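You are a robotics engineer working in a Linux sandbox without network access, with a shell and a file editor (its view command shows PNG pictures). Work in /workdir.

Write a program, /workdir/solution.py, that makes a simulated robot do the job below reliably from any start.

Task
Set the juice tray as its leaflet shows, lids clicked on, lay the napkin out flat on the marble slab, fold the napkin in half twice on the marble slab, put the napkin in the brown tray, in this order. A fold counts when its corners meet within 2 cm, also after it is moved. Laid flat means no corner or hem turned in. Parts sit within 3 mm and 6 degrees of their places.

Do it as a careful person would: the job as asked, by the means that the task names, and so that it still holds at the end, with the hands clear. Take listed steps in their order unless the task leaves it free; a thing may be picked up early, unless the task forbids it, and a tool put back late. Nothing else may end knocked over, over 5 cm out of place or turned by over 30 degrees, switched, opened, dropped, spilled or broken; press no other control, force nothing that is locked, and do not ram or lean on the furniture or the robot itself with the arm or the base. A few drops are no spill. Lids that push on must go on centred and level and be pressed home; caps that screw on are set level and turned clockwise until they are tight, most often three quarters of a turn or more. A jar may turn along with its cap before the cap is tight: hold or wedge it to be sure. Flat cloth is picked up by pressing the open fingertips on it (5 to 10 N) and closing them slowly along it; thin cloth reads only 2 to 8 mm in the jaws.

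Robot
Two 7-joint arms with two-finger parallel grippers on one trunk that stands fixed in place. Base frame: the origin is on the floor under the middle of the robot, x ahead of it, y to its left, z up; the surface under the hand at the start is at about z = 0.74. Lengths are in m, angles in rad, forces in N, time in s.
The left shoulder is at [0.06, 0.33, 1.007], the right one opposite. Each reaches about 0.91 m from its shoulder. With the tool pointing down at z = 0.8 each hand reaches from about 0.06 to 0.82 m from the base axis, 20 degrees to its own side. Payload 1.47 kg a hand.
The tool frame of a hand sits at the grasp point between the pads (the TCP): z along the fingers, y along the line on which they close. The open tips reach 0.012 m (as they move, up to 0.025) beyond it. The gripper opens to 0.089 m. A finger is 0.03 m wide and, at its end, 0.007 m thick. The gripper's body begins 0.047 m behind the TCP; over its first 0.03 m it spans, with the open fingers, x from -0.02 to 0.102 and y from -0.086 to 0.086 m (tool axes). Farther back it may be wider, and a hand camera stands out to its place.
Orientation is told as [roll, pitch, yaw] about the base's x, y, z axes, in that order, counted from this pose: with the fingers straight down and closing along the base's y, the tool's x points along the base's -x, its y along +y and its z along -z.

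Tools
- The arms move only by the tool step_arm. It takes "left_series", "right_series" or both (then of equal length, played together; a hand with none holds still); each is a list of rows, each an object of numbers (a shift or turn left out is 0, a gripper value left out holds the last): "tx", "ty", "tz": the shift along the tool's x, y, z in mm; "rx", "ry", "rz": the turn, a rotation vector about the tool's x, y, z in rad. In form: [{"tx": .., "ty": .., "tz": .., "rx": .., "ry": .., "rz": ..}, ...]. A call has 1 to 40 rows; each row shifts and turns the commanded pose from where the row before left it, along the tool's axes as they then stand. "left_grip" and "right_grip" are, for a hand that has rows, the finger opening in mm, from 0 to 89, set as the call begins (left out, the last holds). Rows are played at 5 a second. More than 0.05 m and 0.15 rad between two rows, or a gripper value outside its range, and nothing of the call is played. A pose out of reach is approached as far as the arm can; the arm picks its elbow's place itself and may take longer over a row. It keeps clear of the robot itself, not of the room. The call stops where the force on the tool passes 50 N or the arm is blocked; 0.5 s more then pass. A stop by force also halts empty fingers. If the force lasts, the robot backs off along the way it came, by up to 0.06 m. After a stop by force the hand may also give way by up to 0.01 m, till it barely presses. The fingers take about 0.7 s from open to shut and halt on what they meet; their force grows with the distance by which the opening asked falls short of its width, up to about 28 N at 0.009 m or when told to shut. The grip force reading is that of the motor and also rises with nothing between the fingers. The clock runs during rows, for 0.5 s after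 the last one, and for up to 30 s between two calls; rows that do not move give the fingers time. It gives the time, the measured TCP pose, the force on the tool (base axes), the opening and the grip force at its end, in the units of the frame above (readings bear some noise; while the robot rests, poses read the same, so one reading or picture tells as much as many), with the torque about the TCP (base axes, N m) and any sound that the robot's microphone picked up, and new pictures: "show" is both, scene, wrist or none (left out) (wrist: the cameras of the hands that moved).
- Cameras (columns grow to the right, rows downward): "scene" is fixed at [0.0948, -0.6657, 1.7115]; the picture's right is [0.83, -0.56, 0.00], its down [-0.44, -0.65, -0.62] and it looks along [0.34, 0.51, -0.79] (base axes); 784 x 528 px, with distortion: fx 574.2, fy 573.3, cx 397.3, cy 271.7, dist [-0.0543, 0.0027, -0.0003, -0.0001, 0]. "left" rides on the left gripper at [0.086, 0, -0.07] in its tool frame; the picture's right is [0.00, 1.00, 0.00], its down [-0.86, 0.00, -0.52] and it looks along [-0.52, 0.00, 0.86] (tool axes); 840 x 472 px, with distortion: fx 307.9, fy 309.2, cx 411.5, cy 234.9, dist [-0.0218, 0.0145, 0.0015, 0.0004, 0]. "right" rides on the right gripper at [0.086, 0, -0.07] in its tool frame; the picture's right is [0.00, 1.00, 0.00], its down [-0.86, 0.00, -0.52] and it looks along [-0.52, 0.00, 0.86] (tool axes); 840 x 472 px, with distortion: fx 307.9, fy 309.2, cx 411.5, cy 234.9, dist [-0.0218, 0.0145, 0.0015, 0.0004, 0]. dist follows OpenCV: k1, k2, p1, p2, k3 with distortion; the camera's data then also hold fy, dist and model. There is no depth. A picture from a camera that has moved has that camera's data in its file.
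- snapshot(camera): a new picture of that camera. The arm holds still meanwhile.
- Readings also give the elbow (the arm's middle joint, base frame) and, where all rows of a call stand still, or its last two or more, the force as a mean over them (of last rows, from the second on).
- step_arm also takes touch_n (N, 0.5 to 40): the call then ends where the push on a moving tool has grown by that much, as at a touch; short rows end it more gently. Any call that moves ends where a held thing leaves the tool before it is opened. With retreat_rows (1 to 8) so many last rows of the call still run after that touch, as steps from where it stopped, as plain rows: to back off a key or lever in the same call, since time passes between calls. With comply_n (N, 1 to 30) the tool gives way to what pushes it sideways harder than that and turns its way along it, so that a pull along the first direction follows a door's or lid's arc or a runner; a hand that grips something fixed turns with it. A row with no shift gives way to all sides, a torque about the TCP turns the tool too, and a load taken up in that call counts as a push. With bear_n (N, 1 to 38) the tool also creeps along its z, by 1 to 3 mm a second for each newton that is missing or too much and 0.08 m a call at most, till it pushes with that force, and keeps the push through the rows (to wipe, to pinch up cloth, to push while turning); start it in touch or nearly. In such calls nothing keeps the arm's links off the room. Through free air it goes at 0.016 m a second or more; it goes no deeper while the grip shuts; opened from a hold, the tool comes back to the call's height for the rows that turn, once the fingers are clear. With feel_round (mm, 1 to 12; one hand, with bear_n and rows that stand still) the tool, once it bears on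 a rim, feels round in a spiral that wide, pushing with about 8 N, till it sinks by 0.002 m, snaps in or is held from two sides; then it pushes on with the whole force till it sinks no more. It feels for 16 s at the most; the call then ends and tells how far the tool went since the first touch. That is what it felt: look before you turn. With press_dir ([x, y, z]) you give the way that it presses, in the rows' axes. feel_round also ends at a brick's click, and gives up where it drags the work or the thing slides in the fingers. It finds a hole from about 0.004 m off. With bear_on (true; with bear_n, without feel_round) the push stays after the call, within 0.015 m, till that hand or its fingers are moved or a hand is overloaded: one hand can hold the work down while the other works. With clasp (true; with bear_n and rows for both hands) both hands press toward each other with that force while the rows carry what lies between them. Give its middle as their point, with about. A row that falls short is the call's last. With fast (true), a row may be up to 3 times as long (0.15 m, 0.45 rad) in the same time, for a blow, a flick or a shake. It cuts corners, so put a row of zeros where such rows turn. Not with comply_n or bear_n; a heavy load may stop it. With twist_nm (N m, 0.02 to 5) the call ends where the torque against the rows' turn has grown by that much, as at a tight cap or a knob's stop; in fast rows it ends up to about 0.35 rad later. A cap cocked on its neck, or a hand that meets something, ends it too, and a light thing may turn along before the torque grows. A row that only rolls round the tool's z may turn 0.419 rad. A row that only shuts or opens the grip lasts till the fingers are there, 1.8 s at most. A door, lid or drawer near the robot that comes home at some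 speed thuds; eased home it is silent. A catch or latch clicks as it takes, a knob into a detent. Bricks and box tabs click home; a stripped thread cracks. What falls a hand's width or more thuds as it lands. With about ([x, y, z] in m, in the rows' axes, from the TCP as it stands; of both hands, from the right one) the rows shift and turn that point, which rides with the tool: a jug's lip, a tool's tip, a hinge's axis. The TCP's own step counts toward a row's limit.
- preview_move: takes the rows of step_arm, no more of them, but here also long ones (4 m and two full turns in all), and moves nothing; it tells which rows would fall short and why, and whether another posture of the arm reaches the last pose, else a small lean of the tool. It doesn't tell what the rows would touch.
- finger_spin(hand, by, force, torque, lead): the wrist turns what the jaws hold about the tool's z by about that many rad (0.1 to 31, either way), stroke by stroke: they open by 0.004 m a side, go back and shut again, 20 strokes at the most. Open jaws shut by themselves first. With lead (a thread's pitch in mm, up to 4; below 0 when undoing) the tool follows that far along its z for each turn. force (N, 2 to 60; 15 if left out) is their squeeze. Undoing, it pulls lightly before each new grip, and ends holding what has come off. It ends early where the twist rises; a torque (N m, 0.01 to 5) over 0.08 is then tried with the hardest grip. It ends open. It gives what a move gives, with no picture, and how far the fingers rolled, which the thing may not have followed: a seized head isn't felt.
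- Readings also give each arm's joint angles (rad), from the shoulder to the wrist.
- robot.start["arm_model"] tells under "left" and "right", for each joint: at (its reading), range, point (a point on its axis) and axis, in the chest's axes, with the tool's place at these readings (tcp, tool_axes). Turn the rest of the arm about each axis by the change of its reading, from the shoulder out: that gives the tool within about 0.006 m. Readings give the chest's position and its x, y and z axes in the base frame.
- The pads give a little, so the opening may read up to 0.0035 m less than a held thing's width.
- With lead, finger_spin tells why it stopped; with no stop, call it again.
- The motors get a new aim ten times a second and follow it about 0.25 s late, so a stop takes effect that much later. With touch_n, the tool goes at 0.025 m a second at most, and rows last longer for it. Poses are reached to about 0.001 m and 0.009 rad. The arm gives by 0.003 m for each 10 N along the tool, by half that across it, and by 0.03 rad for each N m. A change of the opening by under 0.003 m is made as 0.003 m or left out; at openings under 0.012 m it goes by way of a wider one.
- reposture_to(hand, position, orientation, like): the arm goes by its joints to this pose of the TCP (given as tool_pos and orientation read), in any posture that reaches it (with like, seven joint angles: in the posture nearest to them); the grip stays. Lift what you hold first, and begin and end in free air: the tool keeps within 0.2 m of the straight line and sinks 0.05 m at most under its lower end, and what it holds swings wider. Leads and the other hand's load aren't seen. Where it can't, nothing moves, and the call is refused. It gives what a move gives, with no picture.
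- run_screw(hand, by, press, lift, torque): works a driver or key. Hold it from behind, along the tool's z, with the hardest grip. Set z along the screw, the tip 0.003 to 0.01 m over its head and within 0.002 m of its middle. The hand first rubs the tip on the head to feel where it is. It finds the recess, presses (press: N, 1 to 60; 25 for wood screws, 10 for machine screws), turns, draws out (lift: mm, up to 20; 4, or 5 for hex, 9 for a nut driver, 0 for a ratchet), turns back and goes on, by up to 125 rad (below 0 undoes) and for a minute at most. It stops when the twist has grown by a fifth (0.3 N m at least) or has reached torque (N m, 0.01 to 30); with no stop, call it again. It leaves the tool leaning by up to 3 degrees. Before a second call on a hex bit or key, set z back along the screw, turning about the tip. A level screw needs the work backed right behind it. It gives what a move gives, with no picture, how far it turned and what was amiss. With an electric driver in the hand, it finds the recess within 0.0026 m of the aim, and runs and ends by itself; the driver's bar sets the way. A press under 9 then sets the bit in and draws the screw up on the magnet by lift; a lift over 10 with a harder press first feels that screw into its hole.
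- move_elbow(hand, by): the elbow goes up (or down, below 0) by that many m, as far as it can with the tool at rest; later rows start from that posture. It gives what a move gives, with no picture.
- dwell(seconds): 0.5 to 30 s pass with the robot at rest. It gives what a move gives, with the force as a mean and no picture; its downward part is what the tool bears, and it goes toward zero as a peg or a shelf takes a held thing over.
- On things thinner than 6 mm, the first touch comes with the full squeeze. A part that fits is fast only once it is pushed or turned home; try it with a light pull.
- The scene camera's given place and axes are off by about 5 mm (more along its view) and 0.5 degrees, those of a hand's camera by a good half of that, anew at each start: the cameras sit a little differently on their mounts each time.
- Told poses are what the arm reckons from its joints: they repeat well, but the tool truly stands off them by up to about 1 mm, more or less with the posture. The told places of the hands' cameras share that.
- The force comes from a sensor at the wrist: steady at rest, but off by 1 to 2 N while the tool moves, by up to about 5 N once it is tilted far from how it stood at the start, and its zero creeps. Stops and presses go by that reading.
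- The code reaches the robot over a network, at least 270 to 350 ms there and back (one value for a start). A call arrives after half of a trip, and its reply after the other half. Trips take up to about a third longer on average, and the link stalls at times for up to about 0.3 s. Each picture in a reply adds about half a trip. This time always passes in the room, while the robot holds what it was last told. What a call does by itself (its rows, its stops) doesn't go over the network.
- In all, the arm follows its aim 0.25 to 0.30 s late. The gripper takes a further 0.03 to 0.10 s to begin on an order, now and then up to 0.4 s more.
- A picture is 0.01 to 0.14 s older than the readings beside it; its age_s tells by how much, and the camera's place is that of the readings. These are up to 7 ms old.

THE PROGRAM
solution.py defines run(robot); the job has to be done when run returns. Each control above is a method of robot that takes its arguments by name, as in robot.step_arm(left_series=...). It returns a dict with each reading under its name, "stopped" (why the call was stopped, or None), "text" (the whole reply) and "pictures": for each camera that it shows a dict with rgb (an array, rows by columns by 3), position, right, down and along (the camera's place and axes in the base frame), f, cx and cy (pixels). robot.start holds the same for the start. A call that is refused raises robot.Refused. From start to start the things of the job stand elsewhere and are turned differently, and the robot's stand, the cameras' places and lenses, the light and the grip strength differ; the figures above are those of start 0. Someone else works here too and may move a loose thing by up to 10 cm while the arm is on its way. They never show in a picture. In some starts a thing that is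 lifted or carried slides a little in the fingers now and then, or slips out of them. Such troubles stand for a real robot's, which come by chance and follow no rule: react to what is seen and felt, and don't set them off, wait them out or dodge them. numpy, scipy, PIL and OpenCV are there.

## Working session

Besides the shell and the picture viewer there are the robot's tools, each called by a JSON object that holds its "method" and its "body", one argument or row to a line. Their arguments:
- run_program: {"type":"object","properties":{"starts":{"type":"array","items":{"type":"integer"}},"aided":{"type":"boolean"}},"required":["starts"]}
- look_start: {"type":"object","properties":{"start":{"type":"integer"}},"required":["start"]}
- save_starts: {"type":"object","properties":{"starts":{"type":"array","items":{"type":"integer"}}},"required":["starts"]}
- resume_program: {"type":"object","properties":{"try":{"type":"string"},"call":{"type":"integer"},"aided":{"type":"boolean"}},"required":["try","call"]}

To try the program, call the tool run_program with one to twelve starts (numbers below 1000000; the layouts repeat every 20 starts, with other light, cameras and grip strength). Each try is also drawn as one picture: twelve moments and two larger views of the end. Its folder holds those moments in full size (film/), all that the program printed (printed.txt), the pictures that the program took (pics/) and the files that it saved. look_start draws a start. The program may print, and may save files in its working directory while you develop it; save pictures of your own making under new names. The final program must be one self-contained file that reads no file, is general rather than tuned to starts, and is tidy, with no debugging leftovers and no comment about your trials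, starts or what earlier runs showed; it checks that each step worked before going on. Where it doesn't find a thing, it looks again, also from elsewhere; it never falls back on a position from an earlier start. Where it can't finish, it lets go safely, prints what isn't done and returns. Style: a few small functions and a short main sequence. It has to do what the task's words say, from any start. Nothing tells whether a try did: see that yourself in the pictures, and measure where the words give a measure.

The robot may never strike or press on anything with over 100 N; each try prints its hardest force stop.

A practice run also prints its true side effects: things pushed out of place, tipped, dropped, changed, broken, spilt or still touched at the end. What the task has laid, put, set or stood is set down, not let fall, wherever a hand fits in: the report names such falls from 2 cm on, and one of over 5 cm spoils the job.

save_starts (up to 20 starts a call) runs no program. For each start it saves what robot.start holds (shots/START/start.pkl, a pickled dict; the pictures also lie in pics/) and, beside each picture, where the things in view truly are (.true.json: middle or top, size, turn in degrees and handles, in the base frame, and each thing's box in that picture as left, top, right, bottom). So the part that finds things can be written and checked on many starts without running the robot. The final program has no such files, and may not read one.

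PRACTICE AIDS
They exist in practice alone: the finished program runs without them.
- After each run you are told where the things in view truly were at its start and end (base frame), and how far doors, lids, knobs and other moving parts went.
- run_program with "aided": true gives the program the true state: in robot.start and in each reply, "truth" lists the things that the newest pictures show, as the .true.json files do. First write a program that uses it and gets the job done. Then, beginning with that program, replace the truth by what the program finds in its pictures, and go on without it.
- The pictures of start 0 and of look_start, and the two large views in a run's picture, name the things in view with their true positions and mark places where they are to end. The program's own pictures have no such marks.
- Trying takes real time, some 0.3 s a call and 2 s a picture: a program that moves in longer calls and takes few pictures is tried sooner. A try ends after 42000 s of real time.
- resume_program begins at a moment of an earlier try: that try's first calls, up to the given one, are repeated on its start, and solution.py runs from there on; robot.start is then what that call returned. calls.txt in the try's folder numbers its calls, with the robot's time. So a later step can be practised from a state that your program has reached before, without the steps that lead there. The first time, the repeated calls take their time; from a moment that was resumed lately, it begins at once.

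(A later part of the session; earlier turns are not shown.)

{"method": "run_program", "body": {
  "starts": [136,137,138,139,140,141,142,143,144,145,146,147]
}}

```text
start 136: the program ran to its end; ended at 665 s after 341 calls; force stops 0; side effects: none; picture: runs/078_start136/film.png
truly, at the start (base frame, m): white spice shaker middle [0.44, -0.212, 0.767], turned -19.0 degrees; green juice cup middle [0.398, 0.044, 0.783], turned -109.0 degrees; steel straw middle [0.576, -0.383, 0.82], turned -86.0 degrees; orange juice cup middle [0.415, -0.127, 0.782], turned -101.0 degrees; steel straw middle [0.62, -0.38, 0.82], turned -86.0 degrees; green cup lid middle [0.423, -0.334, 0.754], turned -159.0 degrees; orange cup lid middle [0.371, -0.208, 0.754], turned -172.0 degrees; napkin middle [0.693, 0.266, 0.758], its own corners [[0.789, 0.308, 0.741], [0.781, 0.22, 0.744], [0.692, 0.14, 0.769], [0.598, 0.315, 0.741]], 34% lying open; marble slab top [0.515, 0.225, 0.74], turned -90.0 degrees; brown tray top [0.595, -0.085, 0.746], turned -90.0 degrees; brown tray middle [0.595, -0.14, 0.751], turned -90.0 degrees; black pulp beaker middle [0.405, -0.422, 0.767], turned -90.0 degrees; steel straw holder middle [0.598, -0.382, 0.762], turned -86.0 degrees; green froth sieve middle [0.49, -0.455, 0.752], turned -90.0 degrees; green pusher middle [0.57, -0.46, 0.781], turned -90.0 degrees; clear shot beaker middle [0.405, -0.507, 0.767], turned -90.0 degrees
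truly, at the end (base frame, m): white spice shaker middle [0.596, -0.242, 0.773], turned 2.0 degrees; green juice cup middle [0.661, -0.243, 0.788], turned -148.0 degrees; steel straw middle [0.66, -0.243, 0.823], turned -73.0 degrees; orange juice cup middle [0.528, -0.242, 0.788], turned -120.0 degrees; steel straw middle [0.527, -0.242, 0.822], turned -103.0 degrees; green cup lid middle [0.661, -0.243, 0.839], turned -56.0 degrees; orange cup lid middle [0.528, -0.242, 0.839], turned 134.0 degrees; napkin middle [0.59, -0.084, 0.749], its own corners [[0.527, -0.019, 0.749], [0.521, -0.025, 0.747], [0.523, -0.022, 0.747], [0.53, -0.02, 0.75]], 28% lying open; marble slab top [0.515, 0.225, 0.74], turned -90.0 degrees; brown tray top [0.595, -0.085, 0.746], turned -90.0 degrees; clear shot beaker middle [0.405, -0.507, 0.767], turned -90.0 degrees; black pulp beaker middle [0.405, -0.422, 0.767], turned -90.0 degrees; clear juicing bowl middle [0.43, -0.65, 0.767], turned -90.0 degrees; green froth sieve middle [0.49, -0.455, 0.752], turned -90.0 degrees; green pusher middle [0.57, -0.46, 0.781], turned -90.0 degrees; steel straw holder middle [0.598, -0.382, 0.762], turned -86.0 degrees
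The tray is set and the folded napkin lies in it.

start 137: the program ran to its end; ended at 706 s after 346 calls; force stops 0; side effects: none; picture: runs/078_start137/film.png
truly, at the start (base frame, m): white spice shaker middle [0.563, -0.33, 0.767], turned 88.0 degrees; green juice cup middle [0.329, 0.016, 0.782], turned 157.0 degrees; steel straw middle [0.421, -0.375, 0.82], turned -96.0 degrees; orange juice cup middle [0.291, -0.068, 0.782], turned -90.0 degrees; steel straw middle [0.465, -0.38, 0.82], turned -96.0 degrees; green cup lid middle [0.28, -0.319, 0.754], turned -127.0 degrees; orange cup lid middle [0.292, -0.17, 0.754], turned -81.0 degrees; napkin middle [0.57, 0.245, 0.76], its own corners [[0.656, 0.278, 0.747], [0.656, 0.194, 0.741], [0.536, 0.118, 0.786], [0.477, 0.325, 0.741]], 39% lying open; marble slab top [0.415, 0.225, 0.74], turned -90.0 degrees; brown tray top [0.495, -0.085, 0.746], turned -90.0 degrees; brown tray middle [0.495, -0.14, 0.751], turned -90.0 degrees; steel straw holder middle [0.443, -0.378, 0.762], turned -96.0 degrees; green pusher middle [0.47, -0.46, 0.781], turned -90.0 degrees; black pulp beaker middle [0.305, -0.422, 0.767], turned -90.0 degrees; leaflet middle [0.778, -0.143, 0.873], turned -83.0 degrees; green froth sieve middle [0.39, -0.455, 0.752], turned -90.0 degrees
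truly, at the end (base frame, m): white spice shaker middle [0.495, -0.242, 0.773], turned 62.0 degrees; green juice cup middle [0.559, -0.243, 0.788], turned 114.0 degrees; steel straw middle [0.559, -0.243, 0.822], turned -79.0 degrees; orange juice cup middle [0.427, -0.243, 0.788], turned -133.0 degrees; steel straw middle [0.427, -0.243, 0.822], turned -91.0 degrees; green cup lid middle [0.559, -0.243, 0.839], turned -133.0 degrees; orange cup lid middle [0.427, -0.243, 0.839], turned -127.0 degrees; napkin middle [0.496, -0.083, 0.749], its own corners [[0.428, -0.016, 0.748], [0.437, -0.017, 0.747], [0.44, -0.013, 0.747], [0.428, -0.02, 0.749]], 26% lying open; marble slab top [0.415, 0.225, 0.74], turned -90.0 degrees; brown tray top [0.495, -0.085, 0.746], turned -90.0 degrees; clear shot beaker middle [0.305, -0.507, 0.767], turned -90.0 degrees; black pulp beaker middle [0.305, -0.422, 0.767], turned -90.0 degrees; green froth sieve middle [0.39, -0.455, 0.752], turned -90.0 degrees; orange shaft seal middle [0.405, -0.535, 0.746], turned -90.0 degrees; green pusher middle [0.47, -0.46, 0.781], turned -90.0 degrees; clear juicing bowl middle [0.33, -0.65, 0.767], turned -90.0 degrees
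The tray is set and the folded napkin lies in it.

start 138: the program ran to its end; ended at 710 s after 354 calls; force stops 0; side effects: none; picture: runs/078_start138/film.png
truly, at the start (base frame, m): white spice shaker middle [0.394, -0.34, 0.767], turned -109.0 degrees; green juice cup middle [0.386, -0.02, 0.782], turned -177.0 degrees; steel straw middle [0.623, -0.357, 0.82], turned -74.0 degrees; orange juice cup middle [0.323, -0.103, 0.782], turned -36.0 degrees; steel straw middle [0.665, -0.344, 0.82], turned -74.0 degrees; green cup lid middle [0.37, -0.275, 0.754], turned -92.0 degrees; orange cup lid middle [0.38, -0.187, 0.754], turned -86.0 degrees; napkin middle [0.673, 0.25, 0.756], its own corners [[0.755, 0.307, 0.764], [0.781, 0.234, 0.741], [0.701, 0.109, 0.746], [0.562, 0.29, 0.741]], 39% lying open; marble slab top [0.465, 0.225, 0.74], turned -90.0 degrees; brown tray top [0.545, -0.085, 0.746], turned -90.0 degrees; clear juicing bowl middle [0.38, -0.65, 0.767], turned -90.0 degrees; clear shot beaker middle [0.355, -0.507, 0.767], turned -90.0 degrees; white wiper cage middle [0.37, -0.805, 0.771], turned -70.0 degrees; orange shaft seal middle [0.455, -0.535, 0.746], turned -90.0 degrees; black pulp beaker middle [0.355, -0.422, 0.767], turned -90.0 degrees; green froth sieve middle [0.44, -0.455, 0.752], turned -90.0 degrees
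truly, at the end (base frame, m): white spice shaker middle [0.545, -0.242, 0.773], turned -148.0 degrees; green juice cup middle [0.61, -0.243, 0.788], turned 46.0 degrees; steel straw middle [0.609, -0.243, 0.823], turned -62.0 degrees; orange juice cup middle [0.478, -0.242, 0.788], turned -58.0 degrees; steel straw middle [0.477, -0.243, 0.823], turned -61.0 degrees; green cup lid middle [0.61, -0.243, 0.839], turned 71.0 degrees; orange cup lid middle [0.478, -0.242, 0.839], turned -165.0 degrees; napkin middle [0.544, -0.082, 0.749], its own corners [[0.477, -0.018, 0.748], [0.477, -0.019, 0.747], [0.481, -0.017, 0.747], [0.479, -0.023, 0.749]], 26% lying open; marble slab top [0.465, 0.225, 0.74], turned -90.0 degrees; brown tray top [0.545, -0.085, 0.746], turned -90.0 degrees; clear shot beaker middle [0.355, -0.507, 0.767], turned -90.0 degrees; black pulp beaker middle [0.355, -0.422, 0.767], turned -90.0 degrees; clear juicing bowl middle [0.38, -0.65, 0.767], turned -90.0 degrees; green froth sieve middle [0.44, -0.455, 0.752], turned -90.0 degrees; orange shaft seal middle [0.455, -0.535, 0.746], turned -90.0 degrees; green pusher middle [0.52, -0.46, 0.781], turned -90.0 degrees
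The tray is set and the folded napkin lies in it.

start 139: the program ran to its end; ended at 716 s after 354 calls; force stops 0; side effects: none; picture: runs/078_start139/film.png
truly, at the start (base frame, m): white spice shaker middle [0.657, -0.392, 0.767], turned 47.0 degrees; green juice cup middle [0.288, 0.044, 0.783], turned 173.0 degrees; steel straw middle [0.436, -0.344, 0.82], turned -123.0 degrees; orange juice cup middle [0.318, -0.083, 0.782], turned -126.0 degrees; steel straw middle [0.473, -0.368, 0.82], turned -123.0 degrees; green cup lid middle [0.315, -0.275, 0.754], turned -97.0 degrees; orange cup lid middle [0.285, -0.178, 0.754], turned -14.0 degrees; napkin middle [0.655, 0.256, 0.756], its own corners [[0.75, 0.292, 0.743], [0.753, 0.236, 0.743], [0.624, 0.116, 0.779], [0.561, 0.333, 0.741]], 39% lying open; marble slab top [0.415, 0.225, 0.74], turned -90.0 degrees; brown tray top [0.495, -0.085, 0.746], turned -90.0 degrees; brown tray middle [0.495, -0.14, 0.751], turned -90.0 degrees; steel straw holder middle [0.455, -0.356, 0.762], turned -123.0 degrees; green pusher middle [0.47, -0.46, 0.781], turned -90.0 degrees; black pulp beaker middle [0.305, -0.422, 0.767], turned -90.0 degrees; leaflet middle [0.758, -0.136, 0.873], turned -92.0 degrees; green froth sieve middle [0.39, -0.455, 0.752], turned -90.0 degrees
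truly, at the end (base frame, m): white spice shaker middle [0.496, -0.243, 0.773], turned -132.0 degrees; green juice cup middle [0.56, -0.241, 0.788], turned 126.0 degrees; steel straw middle [0.428, -0.242, 0.822], turned -130.0 degrees; orange juice cup middle [0.428, -0.242, 0.788], turned -126.0 degrees; steel straw middle [0.56, -0.24, 0.823], turned -101.0 degrees; green cup lid middle [0.56, -0.241, 0.839], turned 0.0 degrees; orange cup lid middle [0.428, -0.242, 0.839], turned -102.0 degrees; napkin middle [0.491, -0.088, 0.749], its own corners [[0.425, -0.022, 0.749], [0.426, -0.022, 0.748], [0.429, -0.022, 0.747], [0.426, -0.024, 0.75]], 27% lying open; marble slab top [0.415, 0.225, 0.74], turned -90.0 degrees; brown tray top [0.495, -0.085, 0.746], turned -90.0 degrees; clear shot beaker middle [0.305, -0.507, 0.767], turned -90.0 degrees; black pulp beaker middle [0.305, -0.422, 0.767], turned -90.0 degrees; green froth sieve middle [0.39, -0.455, 0.752], turned -90.0 degrees; orange shaft seal middle [0.405, -0.535, 0.746], turned -90.0 degrees; green pusher middle [0.47, -0.46, 0.781], turned -90.0 degrees; clear juicing bowl middle [0.33, -0.65, 0.767], turned -90.0 degrees
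The tray is set and the folded napkin lies in it.

start 140: the program ran to its end; ended at 755 s after 376 calls; force stops 0; side effects: none; picture: runs/078_start140/film.png
truly, at the start (base frame, m): white spice shaker middle [0.586, -0.488, 0.767], turned -118.0 degrees; green juice cup middle [0.37, -0.088, 0.782], turned 124.0 degrees; steel straw middle [0.481, -0.467, 0.82], turned -89.0 degrees; orange juice cup middle [0.328, -0.184, 0.782], turned -84.0 degrees; steel straw middle [0.525, -0.466, 0.82], turned -89.0 degrees; green cup lid middle [0.36, -0.432, 0.754], turned -97.0 degrees; orange cup lid middle [0.386, -0.344, 0.754], turned 5.0 degrees; napkin middle [0.685, 0.177, 0.759], its own corners [[0.785, 0.207, 0.744], [0.773, 0.114, 0.741], [0.644, 0.035, 0.741], [0.612, 0.262, 0.741]], 40% lying open; marble slab top [0.465, 0.125, 0.74], turned -90.0 degrees; brown tray top [0.545, -0.185, 0.746], turned -90.0 degrees; brown tray middle [0.545, -0.24, 0.751], turned -90.0 degrees; steel straw holder middle [0.503, -0.467, 0.762], turned -89.0 degrees; black pulp beaker middle [0.355, -0.522, 0.767], turned -90.0 degrees; green pusher middle [0.52, -0.56, 0.781], turned -90.0 degrees; green froth sieve middle [0.44, -0.555, 0.752], turned -90.0 degrees; clear shot beaker middle [0.355, -0.607, 0.767], turned -90.0 degrees
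truly, at the end (base frame, m): white spice shaker middle [0.546, -0.341, 0.773], turned -136.0 degrees; green juice cup middle [0.612, -0.343, 0.788], turned 85.0 degrees; steel straw middle [0.478, -0.342, 0.822], turned -86.0 degrees; orange juice cup middle [0.478, -0.341, 0.788], turned -115.0 degrees; steel straw middle [0.611, -0.343, 0.822], turned -73.0 degrees; green cup lid middle [0.612, -0.343, 0.839], turned 10.0 degrees; orange cup lid middle [0.478, -0.341, 0.839], turned 147.0 degrees; napkin middle [0.542, -0.183, 0.749], its own corners [[0.478, -0.114, 0.748], [0.479, -0.119, 0.747], [0.484, -0.117, 0.747], [0.481, -0.12, 0.749]], 27% lying open; marble slab top [0.465, 0.125, 0.74], turned -90.0 degrees; brown tray top [0.545, -0.185, 0.746], turned -90.0 degrees; black pulp beaker middle [0.355, -0.522, 0.767], turned -90.0 degrees; clear shot beaker middle [0.355, -0.607, 0.767], turned -90.0 degrees; green froth sieve middle [0.44, -0.555, 0.752], turned -90.0 degrees; green pusher middle [0.52, -0.56, 0.781], turned -90.0 degrees; steel straw holder middle [0.503, -0.467, 0.762], turned -89.0 degrees; clear juicing bowl middle [0.38, -0.75, 0.767], turned -90.0 degrees
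The tray is set and the folded napkin lies in it.

start 141: the program ran to its end; ended at 1643 s after 791 calls; force stops 0; side effects: none; picture: runs/078_start141/film.png
truly, at the start (base frame, m): white spice shaker middle [0.394, -0.281, 0.767], turned 161.0 degrees; green juice cup middle [0.38, 0.045, 0.782], turned -125.0 degrees; steel straw middle [0.456, -0.31, 0.82], turned -117.0 degrees; orange juice cup middle [0.398, -0.061, 0.782], turned -89.0 degrees; steel straw middle [0.496, -0.329, 0.82], turned -117.0 degrees; green cup lid middle [0.326, -0.241, 0.754], turned 178.0 degrees; orange cup lid middle [0.342, -0.15, 0.754], turned 62.0 degrees; napkin middle [0.705, 0.302, 0.756], its own corners [[0.777, 0.391, 0.746], [0.805, 0.327, 0.747], [0.748, 0.169, 0.741], [0.601, 0.332, 0.741]], 36% lying open; marble slab top [0.465, 0.275, 0.74], turned -90.0 degrees; brown tray top [0.545, -0.035, 0.746], turned -90.0 degrees; brown tray middle [0.545, -0.09, 0.751], turned -90.0 degrees; steel straw holder middle [0.476, -0.32, 0.762], turned -117.0 degrees; black pulp beaker middle [0.355, -0.372, 0.767], turned -90.0 degrees; green pusher middle [0.52, -0.41, 0.781], turned -90.0 degrees; green froth sieve middle [0.44, -0.405, 0.752], turned -90.0 degrees; leaflet middle [0.819, -0.092, 0.873], turned -81.0 degrees
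truly, at the end (base frame, m): white spice shaker middle [0.545, -0.192, 0.773], turned -10.0 degrees; green juice cup middle [0.61, -0.192, 0.788], turned -160.0 degrees; steel straw middle [0.609, -0.192, 0.823], turned -106.0 degrees; orange juice cup middle [0.478, -0.192, 0.788], turned -161.0 degrees; steel straw middle [0.477, -0.192, 0.822], turned -91.0 degrees; green cup lid middle [0.61, -0.192, 0.839], turned -97.0 degrees; orange cup lid middle [0.478, -0.192, 0.839], turned -46.0 degrees; napkin middle [0.541, -0.031, 0.749], its own corners [[0.475, 0.031, 0.752], [0.478, 0.033, 0.747], [0.473, 0.028, 0.747], [0.475, 0.032, 0.747]], 27% lying open; marble slab top [0.465, 0.275, 0.74], turned -90.0 degrees; brown tray top [0.545, -0.035, 0.746], turned -90.0 degrees; clear shot beaker middle [0.355, -0.457, 0.767], turned -90.0 degrees; clear juicing bowl middle [0.38, -0.6, 0.767], turned -90.0 degrees; black pulp beaker middle [0.355, -0.372, 0.767], turned -90.0 degrees; orange shaft seal middle [0.455, -0.485, 0.746], turned -90.0 degrees; green froth sieve middle [0.44, -0.405, 0.752], turned -90.0 degrees; green pusher middle [0.52, -0.41, 0.781], turned -90.0 degrees
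The fingers lost the napkin or did not get it.
The tray is set and the folded napkin lies in it.

start 142: the program ran to its end; ended at 789 s after 391 calls; force stops 0; side effects: none; picture: runs/078_start142/film.png
truly, at the start (base frame, m): white spice shaker middle [0.531, -0.29, 0.767], turned -88.0 degrees; green juice cup middle [0.402, -0.131, 0.782], turned -83.0 degrees; steel straw middle [0.618, -0.294, 0.82], turned -103.0 degrees; orange juice cup middle [0.4, 0.089, 0.783], turned -121.0 degrees; steel straw middle [0.661, -0.303, 0.82], turned -103.0 degrees; green cup lid middle [0.428, -0.217, 0.754], turned -95.0 degrees; orange cup lid middle [0.401, -0.297, 0.754], turned 176.0 degrees; napkin middle [0.708, 0.332, 0.756], its own corners [[0.807, 0.376, 0.754], [0.805, 0.294, 0.744], [0.66, 0.182, 0.764], [0.615, 0.416, 0.741]], 44% lying open; marble slab top [0.515, 0.275, 0.74], turned -90.0 degrees; brown tray top [0.595, -0.035, 0.746], turned -90.0 degrees; clear juicing bowl middle [0.43, -0.6, 0.767], turned -90.0 degrees; white wiper cage middle [0.42, -0.755, 0.771], turned -70.0 degrees; clear shot beaker middle [0.405, -0.457, 0.767], turned -90.0 degrees; orange shaft seal middle [0.505, -0.485, 0.746], turned -90.0 degrees; black pulp beaker middle [0.405, -0.372, 0.767], turned -90.0 degrees; red juicer base middle [0.615, -0.635, 0.805], turned -90.0 degrees
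truly, at the end (base frame, m): white spice shaker middle [0.596, -0.191, 0.773], turned -168.0 degrees; green juice cup middle [0.66, -0.193, 0.788], turned -93.0 degrees; steel straw middle [0.527, -0.193, 0.823], turned -60.0 degrees; orange juice cup middle [0.528, -0.192, 0.788], turned -154.0 degrees; steel straw middle [0.66, -0.193, 0.822], turned -92.0 degrees; green cup lid middle [0.66, -0.193, 0.839], turned 128.0 degrees; orange cup lid middle [0.528, -0.192, 0.839], turned 104.0 degrees; napkin middle [0.594, -0.036, 0.749], its own corners [[0.532, 0.028, 0.747], [0.529, 0.028, 0.75], [0.528, 0.031, 0.749], [0.532, 0.028, 0.748]], 27% lying open; marble slab top [0.515, 0.275, 0.74], turned -90.0 degrees; brown tray top [0.595, -0.035, 0.746], turned -90.0 degrees; clear shot beaker middle [0.405, -0.457, 0.767], turned -90.0 degrees; clear juicing bowl middle [0.43, -0.6, 0.767], turned -90.0 degrees; black pulp beaker middle [0.405, -0.372, 0.767], turned -90.0 degrees; orange shaft seal middle [0.505, -0.485, 0.746], turned -90.0 degrees; green froth sieve middle [0.49, -0.405, 0.752], turned -90.0 degrees; green pusher middle [0.57, -0.41, 0.781], turned -90.0 degrees
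The fingers lost the napkin or did not get it.
The tray is set and the folded napkin lies in it.

start 143: the program ran to its end; ended at 665 s after 342 calls; force stops 0; side effects: none; picture: runs/078_start143/film.png
truly, at the start (base frame, m): white spice shaker middle [0.444, -0.357, 0.767], turned -85.0 degrees; green juice cup middle [0.329, 0.044, 0.783], turned 0.0 degrees; steel straw middle [0.551, -0.393, 0.82], turned -77.0 degrees; orange juice cup middle [0.312, -0.068, 0.782], turned 84.0 degrees; steel straw middle [0.594, -0.383, 0.82], turned -77.0 degrees; green cup lid middle [0.319, -0.308, 0.754], turned 128.0 degrees; orange cup lid middle [0.317, -0.189, 0.754], turned -129.0 degrees; napkin middle [0.658, 0.247, 0.754], its own corners [[0.72, 0.298, 0.768], [0.772, 0.245, 0.742], [0.665, 0.106, 0.776], [0.551, 0.286, 0.749]], 39% lying open; marble slab top [0.415, 0.225, 0.74], turned -90.0 degrees; brown tray top [0.495, -0.085, 0.746], turned -90.0 degrees; clear juicing bowl middle [0.33, -0.65, 0.767], turned -90.0 degrees; clear shot beaker middle [0.305, -0.507, 0.767], turned -90.0 degrees; white wiper cage middle [0.32, -0.805, 0.771], turned -70.0 degrees; orange shaft seal middle [0.405, -0.535, 0.746], turned -90.0 degrees; red juicer base middle [0.515, -0.685, 0.805], turned -90.0 degrees; green pusher middle [0.47, -0.46, 0.781], turned -90.0 degrees
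truly, at the end (base frame, m): white spice shaker middle [0.494, -0.242, 0.773], turned 30.0 degrees; green juice cup middle [0.56, -0.242, 0.788], turned -42.0 degrees; orange juice cup middle [0.429, -0.243, 0.788], turned 44.0 degrees; steel straw middle [0.428, -0.244, 0.822], turned -88.0 degrees; green cup lid middle [0.56, -0.242, 0.839], turned -113.0 degrees; orange cup lid middle [0.429, -0.243, 0.839], turned 126.0 degrees; napkin middle [0.492, -0.082, 0.75], its own corners [[0.429, -0.018, 0.771], [0.432, -0.02, 0.764], [0.443, -0.012, 0.754], [0.431, -0.023, 0.771]], 26% lying open; marble slab top [0.415, 0.225, 0.74], turned -90.0 degrees; brown tray top [0.495, -0.085, 0.746], turned -90.0 degrees; clear shot beaker middle [0.305, -0.507, 0.767], turned -90.0 degrees; black pulp beaker middle [0.305, -0.422, 0.767], turned -90.0 degrees; green froth sieve middle [0.39, -0.455, 0.752], turned -90.0 degrees; orange shaft seal middle [0.405, -0.535, 0.746], turned -90.0 degrees; green pusher middle [0.47, -0.46, 0.781], turned -90.0 degrees; clear juicing bowl middle [0.33, -0.65, 0.767], turned -90.0 degrees; red feed hopper middle [0.565, -0.475, 0.76], turned -90.0 degrees
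The tray is set and the folded napkin lies in it.

start 144: the program ran to its end; ended at 415 s after 179 calls; force stops 0; side effects: none; picture: runs/078_start144/film.png
truly, at the start (base frame, m): white spice shaker middle [0.335, -0.13, 0.767], turned -156.0 degrees; green juice cup middle [0.336, 0.022, 0.782], turned 125.0 degrees; steel straw middle [0.505, -0.371, 0.82], turned -63.0 degrees; orange juice cup middle [0.308, -0.255, 0.782], turned 179.0 degrees; steel straw middle [0.544, -0.351, 0.82], turned -63.0 degrees; green cup lid middle [0.352, -0.345, 0.754], turned -109.0 degrees; orange cup lid middle [0.385, -0.253, 0.754], turned -102.0 degrees; napkin middle [0.6, 0.241, 0.759], its own corners [[0.69, 0.269, 0.758], [0.707, 0.205, 0.741], [0.58, 0.111, 0.756], [0.558, 0.313, 0.761]], 34% lying open; marble slab top [0.465, 0.225, 0.74], turned -90.0 degrees; brown tray top [0.545, -0.085, 0.746], turned -90.0 degrees; steel straw holder middle [0.525, -0.361, 0.762], turned -63.0 degrees; green pusher middle [0.52, -0.46, 0.781], turned -90.0 degrees; brown tray middle [0.545, -0.14, 0.751], turned -90.0 degrees; green froth sieve middle [0.44, -0.455, 0.752], turned -90.0 degrees; red feed hopper middle [0.615, -0.475, 0.76], turned -90.0 degrees; black pulp beaker middle [0.355, -0.422, 0.767], turned -90.0 degrees
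truly, at the end (base frame, m): white spice shaker middle [0.356, -0.038, 0.767], turned -145.0 degrees; green juice cup middle [0.336, 0.022, 0.782], turned 125.0 degrees; steel straw middle [0.505, -0.371, 0.82], turned -63.0 degrees; orange juice cup middle [0.308, -0.255, 0.782], turned 179.0 degrees; steel straw middle [0.544, -0.351, 0.82], turned -63.0 degrees; green cup lid middle [0.352, -0.345, 0.754], turned -109.0 degrees; orange cup lid middle [0.385, -0.253, 0.754], turned -102.0 degrees; napkin middle [0.6, 0.241, 0.759], its own corners [[0.69, 0.269, 0.758], [0.707, 0.205, 0.741], [0.58, 0.111, 0.756], [0.558, 0.313, 0.761]], 34% lying open; marble slab top [0.465, 0.225, 0.74], turned -90.0 degrees; brown tray top [0.545, -0.085, 0.746], turned -90.0 degrees; clear shot beaker middle [0.355, -0.507, 0.767], turned -90.0 degrees; black pulp beaker middle [0.355, -0.422, 0.767], turned -90.0 degrees; clear juicing bowl middle [0.38, -0.65, 0.767], turned -90.0 degrees; green froth sieve middle [0.44, -0.455, 0.752], turned -90.0 degrees; orange shaft seal middle [0.455, -0.535, 0.746], turned -90.0 degrees; green pusher middle [0.52, -0.46, 0.781], turned -90.0 degrees
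Not finished: the shaker could not be gripped. Any steps after that one are not done either.

start 145: the program ran to its end; ended at 749 s after 368 calls; force stops 0; side effects: none; picture: runs/078_start145/film.png
truly, at the start (base frame, m): white spice shaker middle [0.465, -0.314, 0.767], turned 37.0 degrees; green juice cup middle [0.388, 0.086, 0.783], turned -8.0 degrees; steel straw middle [0.527, -0.324, 0.82], turned -87.0 degrees; orange juice cup middle [0.345, -0.016, 0.782], turned 60.0 degrees; steel straw middle [0.571, -0.321, 0.82], turned -87.0 degrees; green cup lid middle [0.356, -0.298, 0.754], turned 89.0 degrees; orange cup lid middle [0.373, -0.116, 0.754], turned -103.0 degrees; napkin middle [0.665, 0.306, 0.759], its own corners [[0.735, 0.372, 0.741], [0.776, 0.311, 0.741], [0.656, 0.164, 0.776], [0.558, 0.367, 0.741]], 39% lying open; marble slab top [0.465, 0.275, 0.74], turned -90.0 degrees; brown tray top [0.545, -0.035, 0.746], turned -90.0 degrees; steel straw holder middle [0.549, -0.322, 0.762], turned -87.0 degrees; brown tray middle [0.545, -0.09, 0.751], turned -90.0 degrees; green pusher middle [0.52, -0.41, 0.781], turned -90.0 degrees; black pulp beaker middle [0.355, -0.372, 0.767], turned -90.0 degrees; green froth sieve middle [0.44, -0.405, 0.752], turned -90.0 degrees; red feed hopper middle [0.615, -0.425, 0.76], turned -90.0 degrees
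truly, at the end (base frame, m): white spice shaker middle [0.546, -0.192, 0.773], turned -114.0 degrees; green juice cup middle [0.61, -0.191, 0.788], turned -48.0 degrees; steel straw middle [0.61, -0.19, 0.822], turned -78.0 degrees; orange juice cup middle [0.478, -0.192, 0.788], turned 34.0 degrees; steel straw middle [0.477, -0.192, 0.822], turned -85.0 degrees; green cup lid middle [0.61, -0.191, 0.839], turned 177.0 degrees; orange cup lid middle [0.478, -0.192, 0.839], turned 169.0 degrees; napkin middle [0.54, -0.037, 0.749], its own corners [[0.476, 0.028, 0.748], [0.477, 0.029, 0.747], [0.48, 0.032, 0.747], [0.478, 0.024, 0.749]], 26% lying open; marble slab top [0.465, 0.275, 0.74], turned -90.0 degrees; brown tray top [0.545, -0.035, 0.746], turned -90.0 degrees; clear shot beaker middle [0.355, -0.457, 0.767], turned -90.0 degrees; clear juicing bowl middle [0.38, -0.6, 0.767], turned -90.0 degrees; black pulp beaker middle [0.355, -0.372, 0.767], turned -90.0 degrees; orange shaft seal middle [0.455, -0.485, 0.746], turned -90.0 degrees; green froth sieve middle [0.44, -0.405, 0.752], turned -90.0 degrees; green pusher middle [0.52, -0.41, 0.781], turned -90.0 degrees
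The second straw slipped out of the fingers.
The tray is set and the folded napkin lies in it.

start 146: the program ran to its end; ended at 754 s after 371 calls; force stops 0; side effects: none; picture: runs/078_start146/film.png
truly, at the start (base frame, m): white spice shaker middle [0.387, -0.349, 0.767], turned -137.0 degrees; green juice cup middle [0.298, 0.041, 0.783], turned 108.0 degrees; steel straw middle [0.494, -0.344, 0.82], turned -109.0 degrees; orange juice cup middle [0.289, -0.081, 0.782], turned -117.0 degrees; steel straw middle [0.536, -0.358, 0.82], turned -109.0 degrees; green cup lid middle [0.294, -0.329, 0.754], turned -140.0 degrees; orange cup lid middle [0.327, -0.218, 0.754], turned 178.0 degrees; napkin middle [0.586, 0.253, 0.759], its own corners [[0.686, 0.294, 0.741], [0.66, 0.211, 0.741], [0.531, 0.123, 0.742], [0.516, 0.345, 0.741]], 35% lying open; marble slab top [0.415, 0.225, 0.74], turned -90.0 degrees; brown tray top [0.495, -0.085, 0.746], turned -90.0 degrees; clear juicing bowl middle [0.33, -0.65, 0.767], turned -90.0 degrees; clear shot beaker middle [0.305, -0.507, 0.767], turned -90.0 degrees; orange shaft seal middle [0.405, -0.535, 0.746], turned -90.0 degrees; white wiper cage middle [0.32, -0.805, 0.771], turned -70.0 degrees; red juicer base middle [0.515, -0.685, 0.805], turned -90.0 degrees; green froth sieve middle [0.39, -0.455, 0.752], turned -90.0 degrees
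truly, at the end (base frame, m): white spice shaker middle [0.495, -0.242, 0.773], turned 72.0 degrees; green juice cup middle [0.561, -0.241, 0.788], turned 61.0 degrees; steel straw middle [0.428, -0.243, 0.823], turned -62.0 degrees; orange juice cup middle [0.428, -0.242, 0.788], turned 116.0 degrees; green cup lid middle [0.561, -0.241, 0.839], turned -63.0 degrees; orange cup lid middle [0.428, -0.242, 0.839], turned 63.0 degrees; napkin middle [0.494, -0.084, 0.749], its own corners [[0.428, -0.02, 0.748], [0.426, -0.023, 0.747], [0.429, -0.02, 0.747], [0.43, -0.024, 0.749]], 27% lying open; marble slab top [0.415, 0.225, 0.74], turned -90.0 degrees; brown tray top [0.495, -0.085, 0.746], turned -90.0 degrees; clear shot beaker middle [0.305, -0.507, 0.767], turned -90.0 degrees; black pulp beaker middle [0.305, -0.422, 0.767], turned -90.0 degrees; green froth sieve middle [0.39, -0.455, 0.752], turned -90.0 degrees; orange shaft seal middle [0.405, -0.535, 0.746], turned -90.0 degrees; green pusher middle [0.47, -0.46, 0.781], turned -90.0 degrees; clear juicing bowl middle [0.33, -0.65, 0.767], turned -90.0 degrees; red juicer base middle [0.515, -0.685, 0.805], turned -90.0 degrees
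The tray is set and the folded napkin lies in it.

start 147: the program ran to its end; ended at 665 s after 352 calls; force stops 0; side effects: none; picture: runs/078_start147/film.png
truly, at the start (base frame, m): white spice shaker middle [0.487, -0.423, 0.767], turned 169.0 degrees; green juice cup middle [0.209, -0.042, 0.782], turned 42.0 degrees; steel straw middle [0.387, -0.398, 0.82], turned -82.0 degrees; orange juice cup middle [0.252, -0.136, 0.782], turned -69.0 degrees; steel straw middle [0.431, -0.392, 0.82], turned -82.0 degrees; green cup lid middle [0.287, -0.329, 0.754], turned -74.0 degrees; orange cup lid middle [0.235, -0.245, 0.754], turned -88.0 degrees; napkin middle [0.519, 0.201, 0.755], its own corners [[0.593, 0.254, 0.757], [0.625, 0.206, 0.741], [0.556, 0.066, 0.747], [0.391, 0.229, 0.741]], 41% lying open; marble slab top [0.365, 0.175, 0.74], turned -90.0 degrees; brown tray top [0.445, -0.135, 0.746], turned -90.0 degrees; brown tray middle [0.445, -0.19, 0.751], turned -90.0 degrees; steel straw holder middle [0.409, -0.395, 0.762], turned -82.0 degrees; leaflet middle [0.707, -0.221, 0.873], turned -83.0 degrees; green pusher middle [0.42, -0.51, 0.781], turned -90.0 degrees; red feed hopper middle [0.515, -0.525, 0.76], turned -90.0 degrees; green froth sieve middle [0.34, -0.505, 0.752], turned -90.0 degrees
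truly, at the end (base frame, m): white spice shaker middle [0.446, -0.292, 0.773], turned -114.0 degrees; green juice cup middle [0.511, -0.293, 0.788], turned -15.0 degrees; steel straw middle [0.511, -0.293, 0.822], turned -70.0 degrees; orange juice cup middle [0.378, -0.291, 0.788], turned -62.0 degrees; steel straw middle [0.377, -0.291, 0.823], turned -88.0 degrees; green cup lid middle [0.511, -0.293, 0.839], turned -74.0 degrees; orange cup lid middle [0.378, -0.291, 0.839], turned -110.0 degrees; napkin middle [0.442, -0.133, 0.749], its own corners [[0.377, -0.067, 0.748], [0.377, -0.069, 0.747], [0.38, -0.068, 0.747], [0.377, -0.071, 0.749]], 27% lying open; marble slab top [0.365, 0.175, 0.74], turned -90.0 degrees; brown tray top [0.445, -0.135, 0.746], turned -90.0 degrees; green pusher middle [0.42, -0.51, 0.781], turned -90.0 degrees; green froth sieve middle [0.34, -0.505, 0.752], turned -90.0 degrees; clear shot beaker middle [0.255, -0.557, 0.767], turned -90.0 degrees; black pulp beaker middle [0.255, -0.472, 0.767], turned -90.0 degrees; orange shaft seal middle [0.355, -0.585, 0.746], turned -90.0 degrees; steel straw holder middle [0.409, -0.395, 0.762], turned -82.0 degrees
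The tray is set and the folded napkin lies in it.
```

View /workdir/runs/078_start144/film.png

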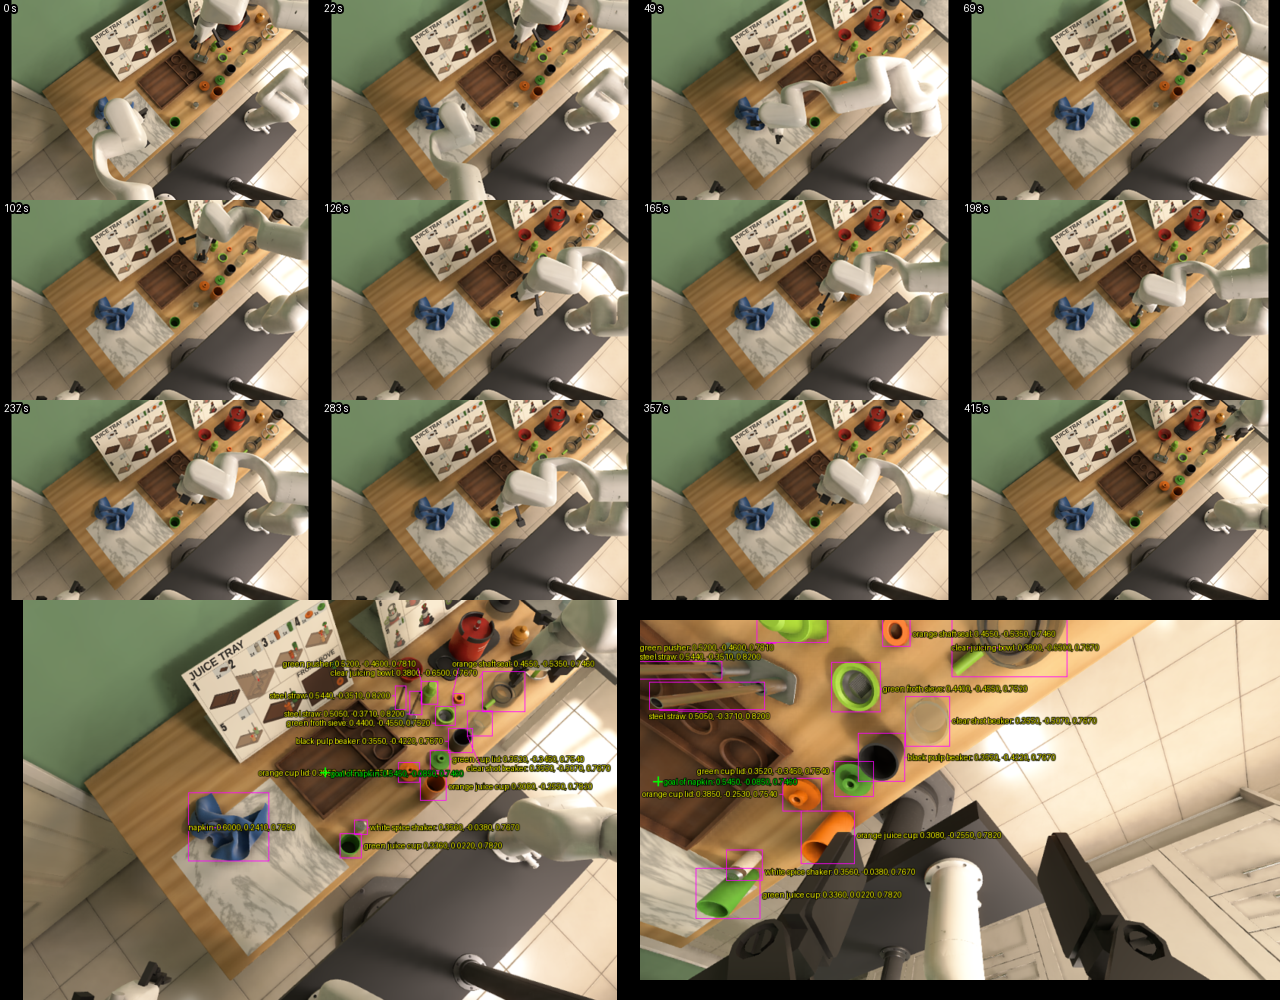

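```bash
cd /workdir; ls runs/078_start144 runs/078_start144/pics | head -120 | tr '\n' ' '; sed -n 1,200p runs/078_start144/calls.txt | cut -c1-150 | sed -n 28,75p
```

```text
runs/078_start144: calls.txt film film.png pics printed.txt solution.py  runs/078_start144/pics: 000_left.json 000_left.png 000_right.json 000_right.png 000_scene.json 000_scene.png 005_left.json 005_left.png 007_left.json 007_left.png 010_left.json 010_left.png 012_left.json 012_left.png 015_left.json 015_left.png 023_right.json 023_right.png 026_right.json 026_right.png 028_right.json 028_right.png 031_right.json 031_right.png 033_right.json 033_right.png 041_right.json 041_right.png 043_right.json 043_right.png 047_right.json 047_right.png 049_right.json 049_right.png 053_right.json 053_right.png 057_right.json 057_right.png 061_right.json 061_right.png 065_right.json 065_right.png 067_right.json 067_right.png 070_right.json 070_right.png 074_right.json 074_right.png 077_right.json 077_right.png 081_right.json 081_right.png 083_right.json 083_right.png 086_right.json 086_right.png 090_right.json 090_right.png 093_right.json 093_right.png 097_right.json 097_right.png 099_right.json 099_right.png 101_right.json 101_right.png 105_right.json 105_right.png 109_right.json 109_right.png 112_right.json 112_right.png 115_right.json 115_right.png 117_right.json 117_right.png 121_right.json 121_right.png 124_right.json 124_right.png 128_right.json 128_right.png 130_right.json 130_right.png 132_right.json 132_right.png 136_right.json 136_right.png 139_right.json 139_right.png 143_right.json 143_right.png 145_right.json 145_right.png 147_right.json 147_right.png 151_right.json 151_right.png 154_right.json 154_right.png 157_right.json 157_right.png 160_right.json 160_right.png 162_right.json 162_right.png 165_right.json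 165_right.png 169_right.json 169_right.png 172_right.json 28 59.9 s reposture_to
29 61.4 s step_arm
30 64.1 s reposture_to
31 65.7 s step_arm
32 66.1 s snapshot
33 68.7 s step_arm
34 69.1 s snapshot
35 75.0 s step_arm
36 75.3 s snapshot
37 77.9 s step_arm
38 78.3 s snapshot
39 96.5 s step_arm
40 101.3 s step_arm
41 101.7 s snapshot
42 103.0 s step_arm
43 105.5 s step_arm
44 105.8 s snapshot
45 107.7 s step_arm
46 109.2 s step_arm
47 109.5 s snapshot
48 111.4 s step_arm
49 117.2 s step_arm
50 117.5 s snapshot
51 121.8 s step_arm
52 122.1 s snapshot
53 126.3 s step_arm
54 126.7 s snapshot
55 132.7 s step_arm
56 135.2 s step_arm
57 135.5 s snapshot
58 137.4 s step_arm
59 138.9 s step_arm
60 139.2 s snapshot
61 141.3 s step_arm
62 146.9 s step_arm
63 147.3 s snapshot
64 151.5 s step_arm
65 152.0 s snapshot
66 156.2 s step_arm
67 156.6 s snapshot
68 162.8 s step_arm
69 165.3 s step_arm
70 165.7 s snapshot
71 167.6 s step_arm
72 169.1 s step_arm
73 169.4 s snapshot
74 171.5 s step_arm
75 177.2 s step_arm
```

```bash
cd /workdir/runs/078_start144/pics && cat 061_right.json | cut -c1-700; python - <<'E'
import cv2,numpy as np
fs=['043','047','057','061','070','074','086','090']
ims=[cv2.resize(cv2.imread(f+'_right.png'),None,fx=.75,fy=.75,interpolation=cv2.INTER_AREA) for f in fs]
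for f,i in zip(fs,ims): cv2.putText(i,f,(5,20),0,0.7,(255,255,0),2)
cv2.imwrite('/workdir/dev/m1.png',np.vstack([np.hstack(ims[i:i+2]) for i in range(0,8,2)]))
E
```

```text
{"position": [0.3413, -0.0451, 0.9008], "right": [0.9947, -0.1029, 0.0015], "down": [-0.0889, -0.8516, 0.5165], "along": [-0.0519, -0.514, -0.8563], "f": 307.9, "cx": 411.5, "cy": 234.9, "fy": 309.2, "dist": [-0.0218, 0.0145, 0.0015, 0.0004, 0], "model": "radial", "age_s": 0.019}
```

View /workdir/dev/m1.png

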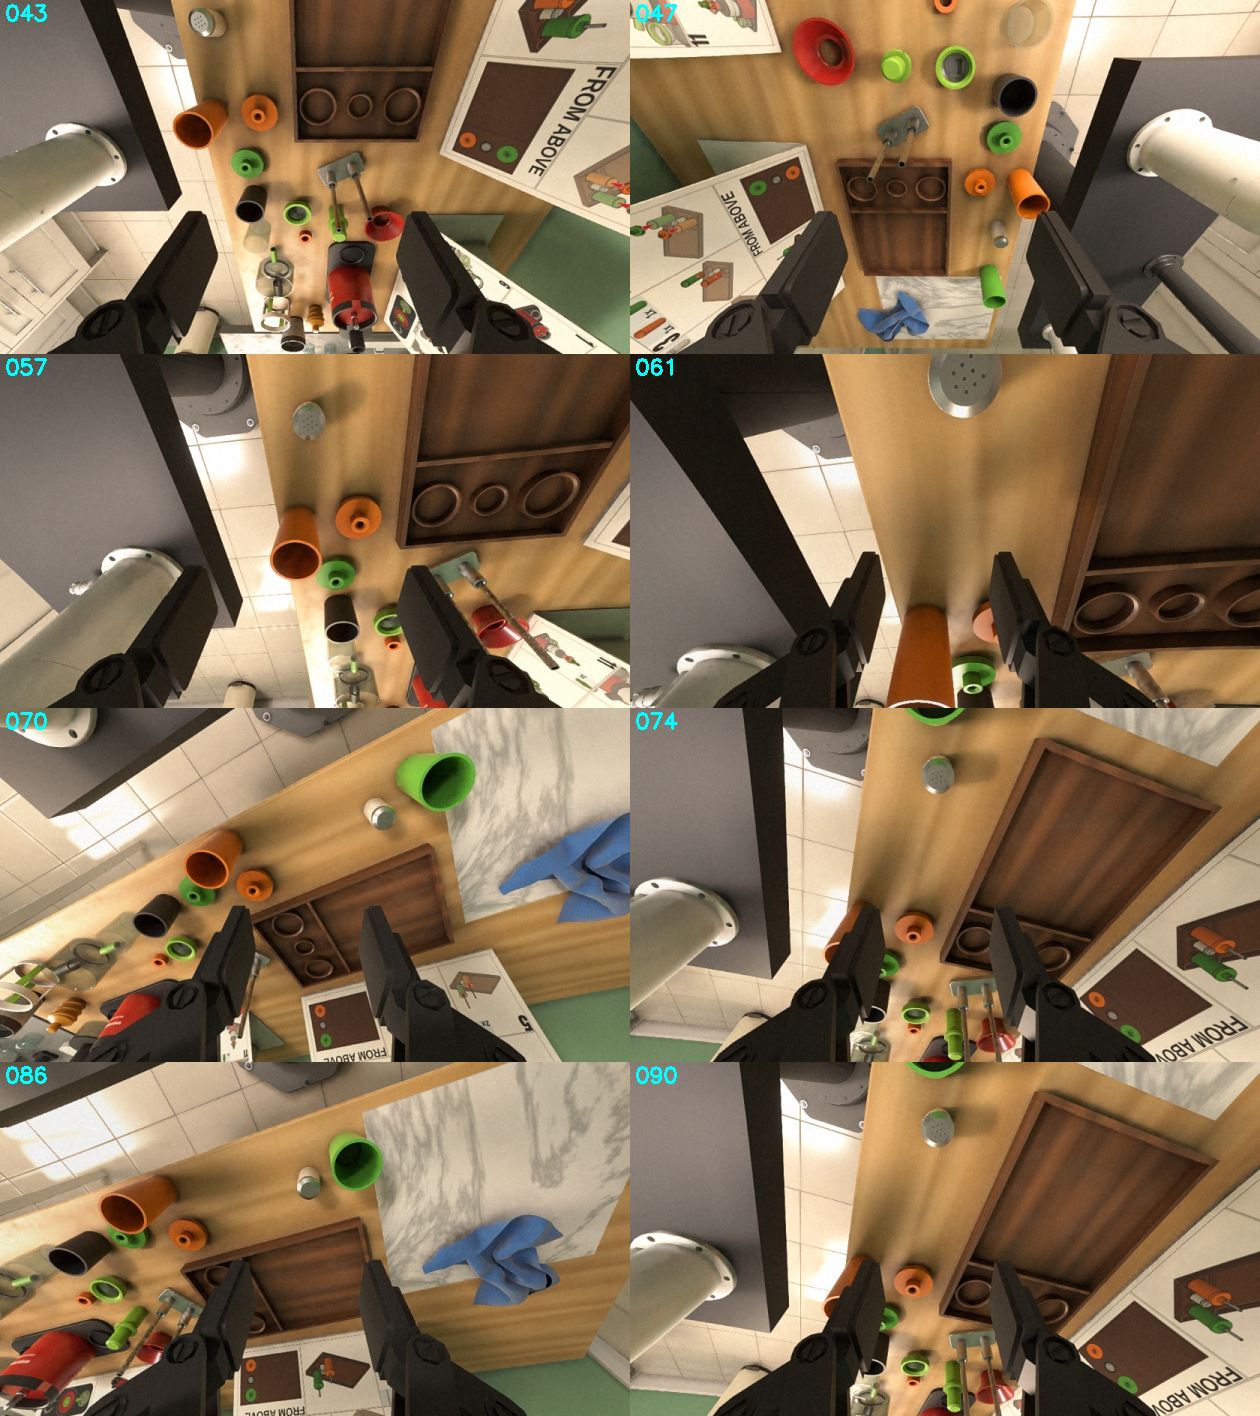

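```bash
cd /workdir/runs/078_start144/pics && python - <<'E'
import cv2,numpy as np
fs=['077','093','109','124']
ims=[cv2.resize(cv2.imread(f+'_right.png'),None,fx=.75,fy=.75,interpolation=cv2.INTER_AREA) for f in fs]
for f,i in zip(fs,ims): cv2.putText(i,f,(5,20),0,0.7,(255,255,0),2)
cv2.imwrite('/workdir/dev/m1.png',np.vstack([np.hstack(ims[i:i+2]) for i in range(0,4,2)]))
E
cat 077_right.json | cut -c1-300; cat 093_right.json | cut -c1-300
```

```text
{"position": [0.3295, 0.0436, 0.9013], "right": [0.9544, 0.2983, -0.0042], "down": [0.2577, -0.8171, 0.5156], "along": [0.1503, -0.4933, -0.8569], "f": 307.9, "cx": 411.5, "cy": 234.9, "fy": 309.2, "dist": [-0.0218, 0.0145, 0.0015, 0.0004, 0], "model": "radial", "age_s": 0.032}
{"position": [0.3292, 0.0436, 0.9007], "right": [0.9536, 0.3012, -0.0007], "down": [0.2582, -0.8161, 0.5171], "along": [0.1552, -0.4933, -0.8559], "f": 307.9, "cx": 411.5, "cy": 234.9, "fy": 309.2, "dist": [-0.0218, 0.0145, 0.0015, 0.0004, 0], "model": "radial", "age_s": 0.029}
```

View /workdir/dev/m1.png

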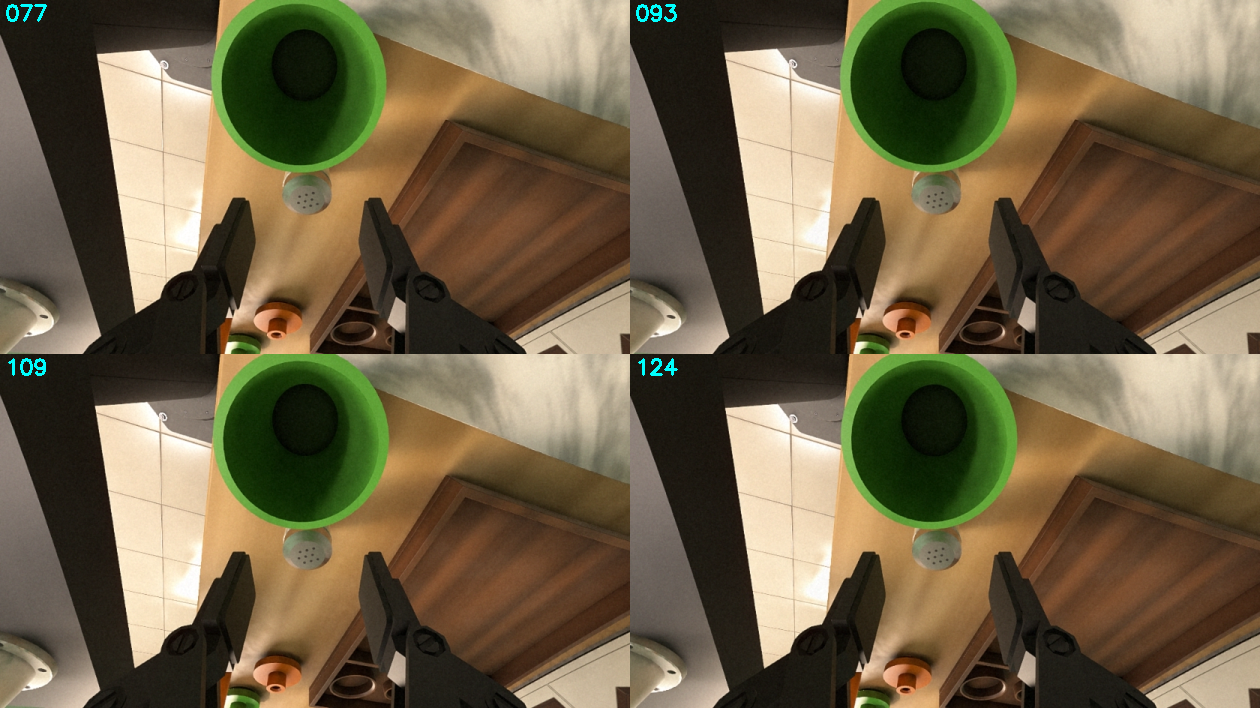

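```bash
cd /workdir/runs && python - <<'E'
import cv2,numpy as np,glob
ims=[]
for s in (143,146):
    fs=sorted(glob.glob(f'078_start{s}/pics/*.png'))
    for f in (fs[-5],fs[-4],fs[-1]):
        i=cv2.resize(cv2.imread(f),None,fx=.75,fy=.75,interpolation=cv2.INTER_AREA); cv2.putText(i,f[4:],(5,20),0,0.6,(255,255,0),2); ims.append(i)
cv2.imwrite('/workdir/dev/m1.png',np.hstack([np.vstack(ims[:3]),np.vstack(ims[3:])]))
E
tail -32 078_start143/calls.txt | tr '\n' ';'; ls 078_start143/film
```

```text
311 596.6 s step_arm;312 598.2 s step_arm;313 598.5 s snapshot;314 602.8 s step_arm;315 605.5 s step_arm;316 607.3 s step_arm;317 608.5 s step_arm;318 609.9 s step_arm;319 617.9 s step_arm;320 626.6 s step_arm;321 628.2 s step_arm;322 632.6 s step_arm;323 633.6 s step_arm;324 636.8 s step_arm;325 637.8 s step_arm;326 641.0 s step_arm;327 641.2 s snapshot;328 642.4 s step_arm;329 644.5 s reposture_to;330 646.3 s step_arm;331 651.9 s step_arm;332 652.1 s snapshot;333 653.3 s step_arm;334 654.9 s step_arm;335 655.2 s snapshot;336 656.4 s step_arm;337 658.0 s step_arm;338 658.3 s snapshot;339 659.4 s step_arm;340 660.4 s reposture_to;341 661.6 s step_arm;342 664.5 s reposture_to;00_0s.png
01_28s.png
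02_56s.png
03_104s.png
04_139s.png
05_177s.png
06_228s.png
07_285s.png
08_356s.png
09_441s.png
10_557s.png
11_665s.png
```

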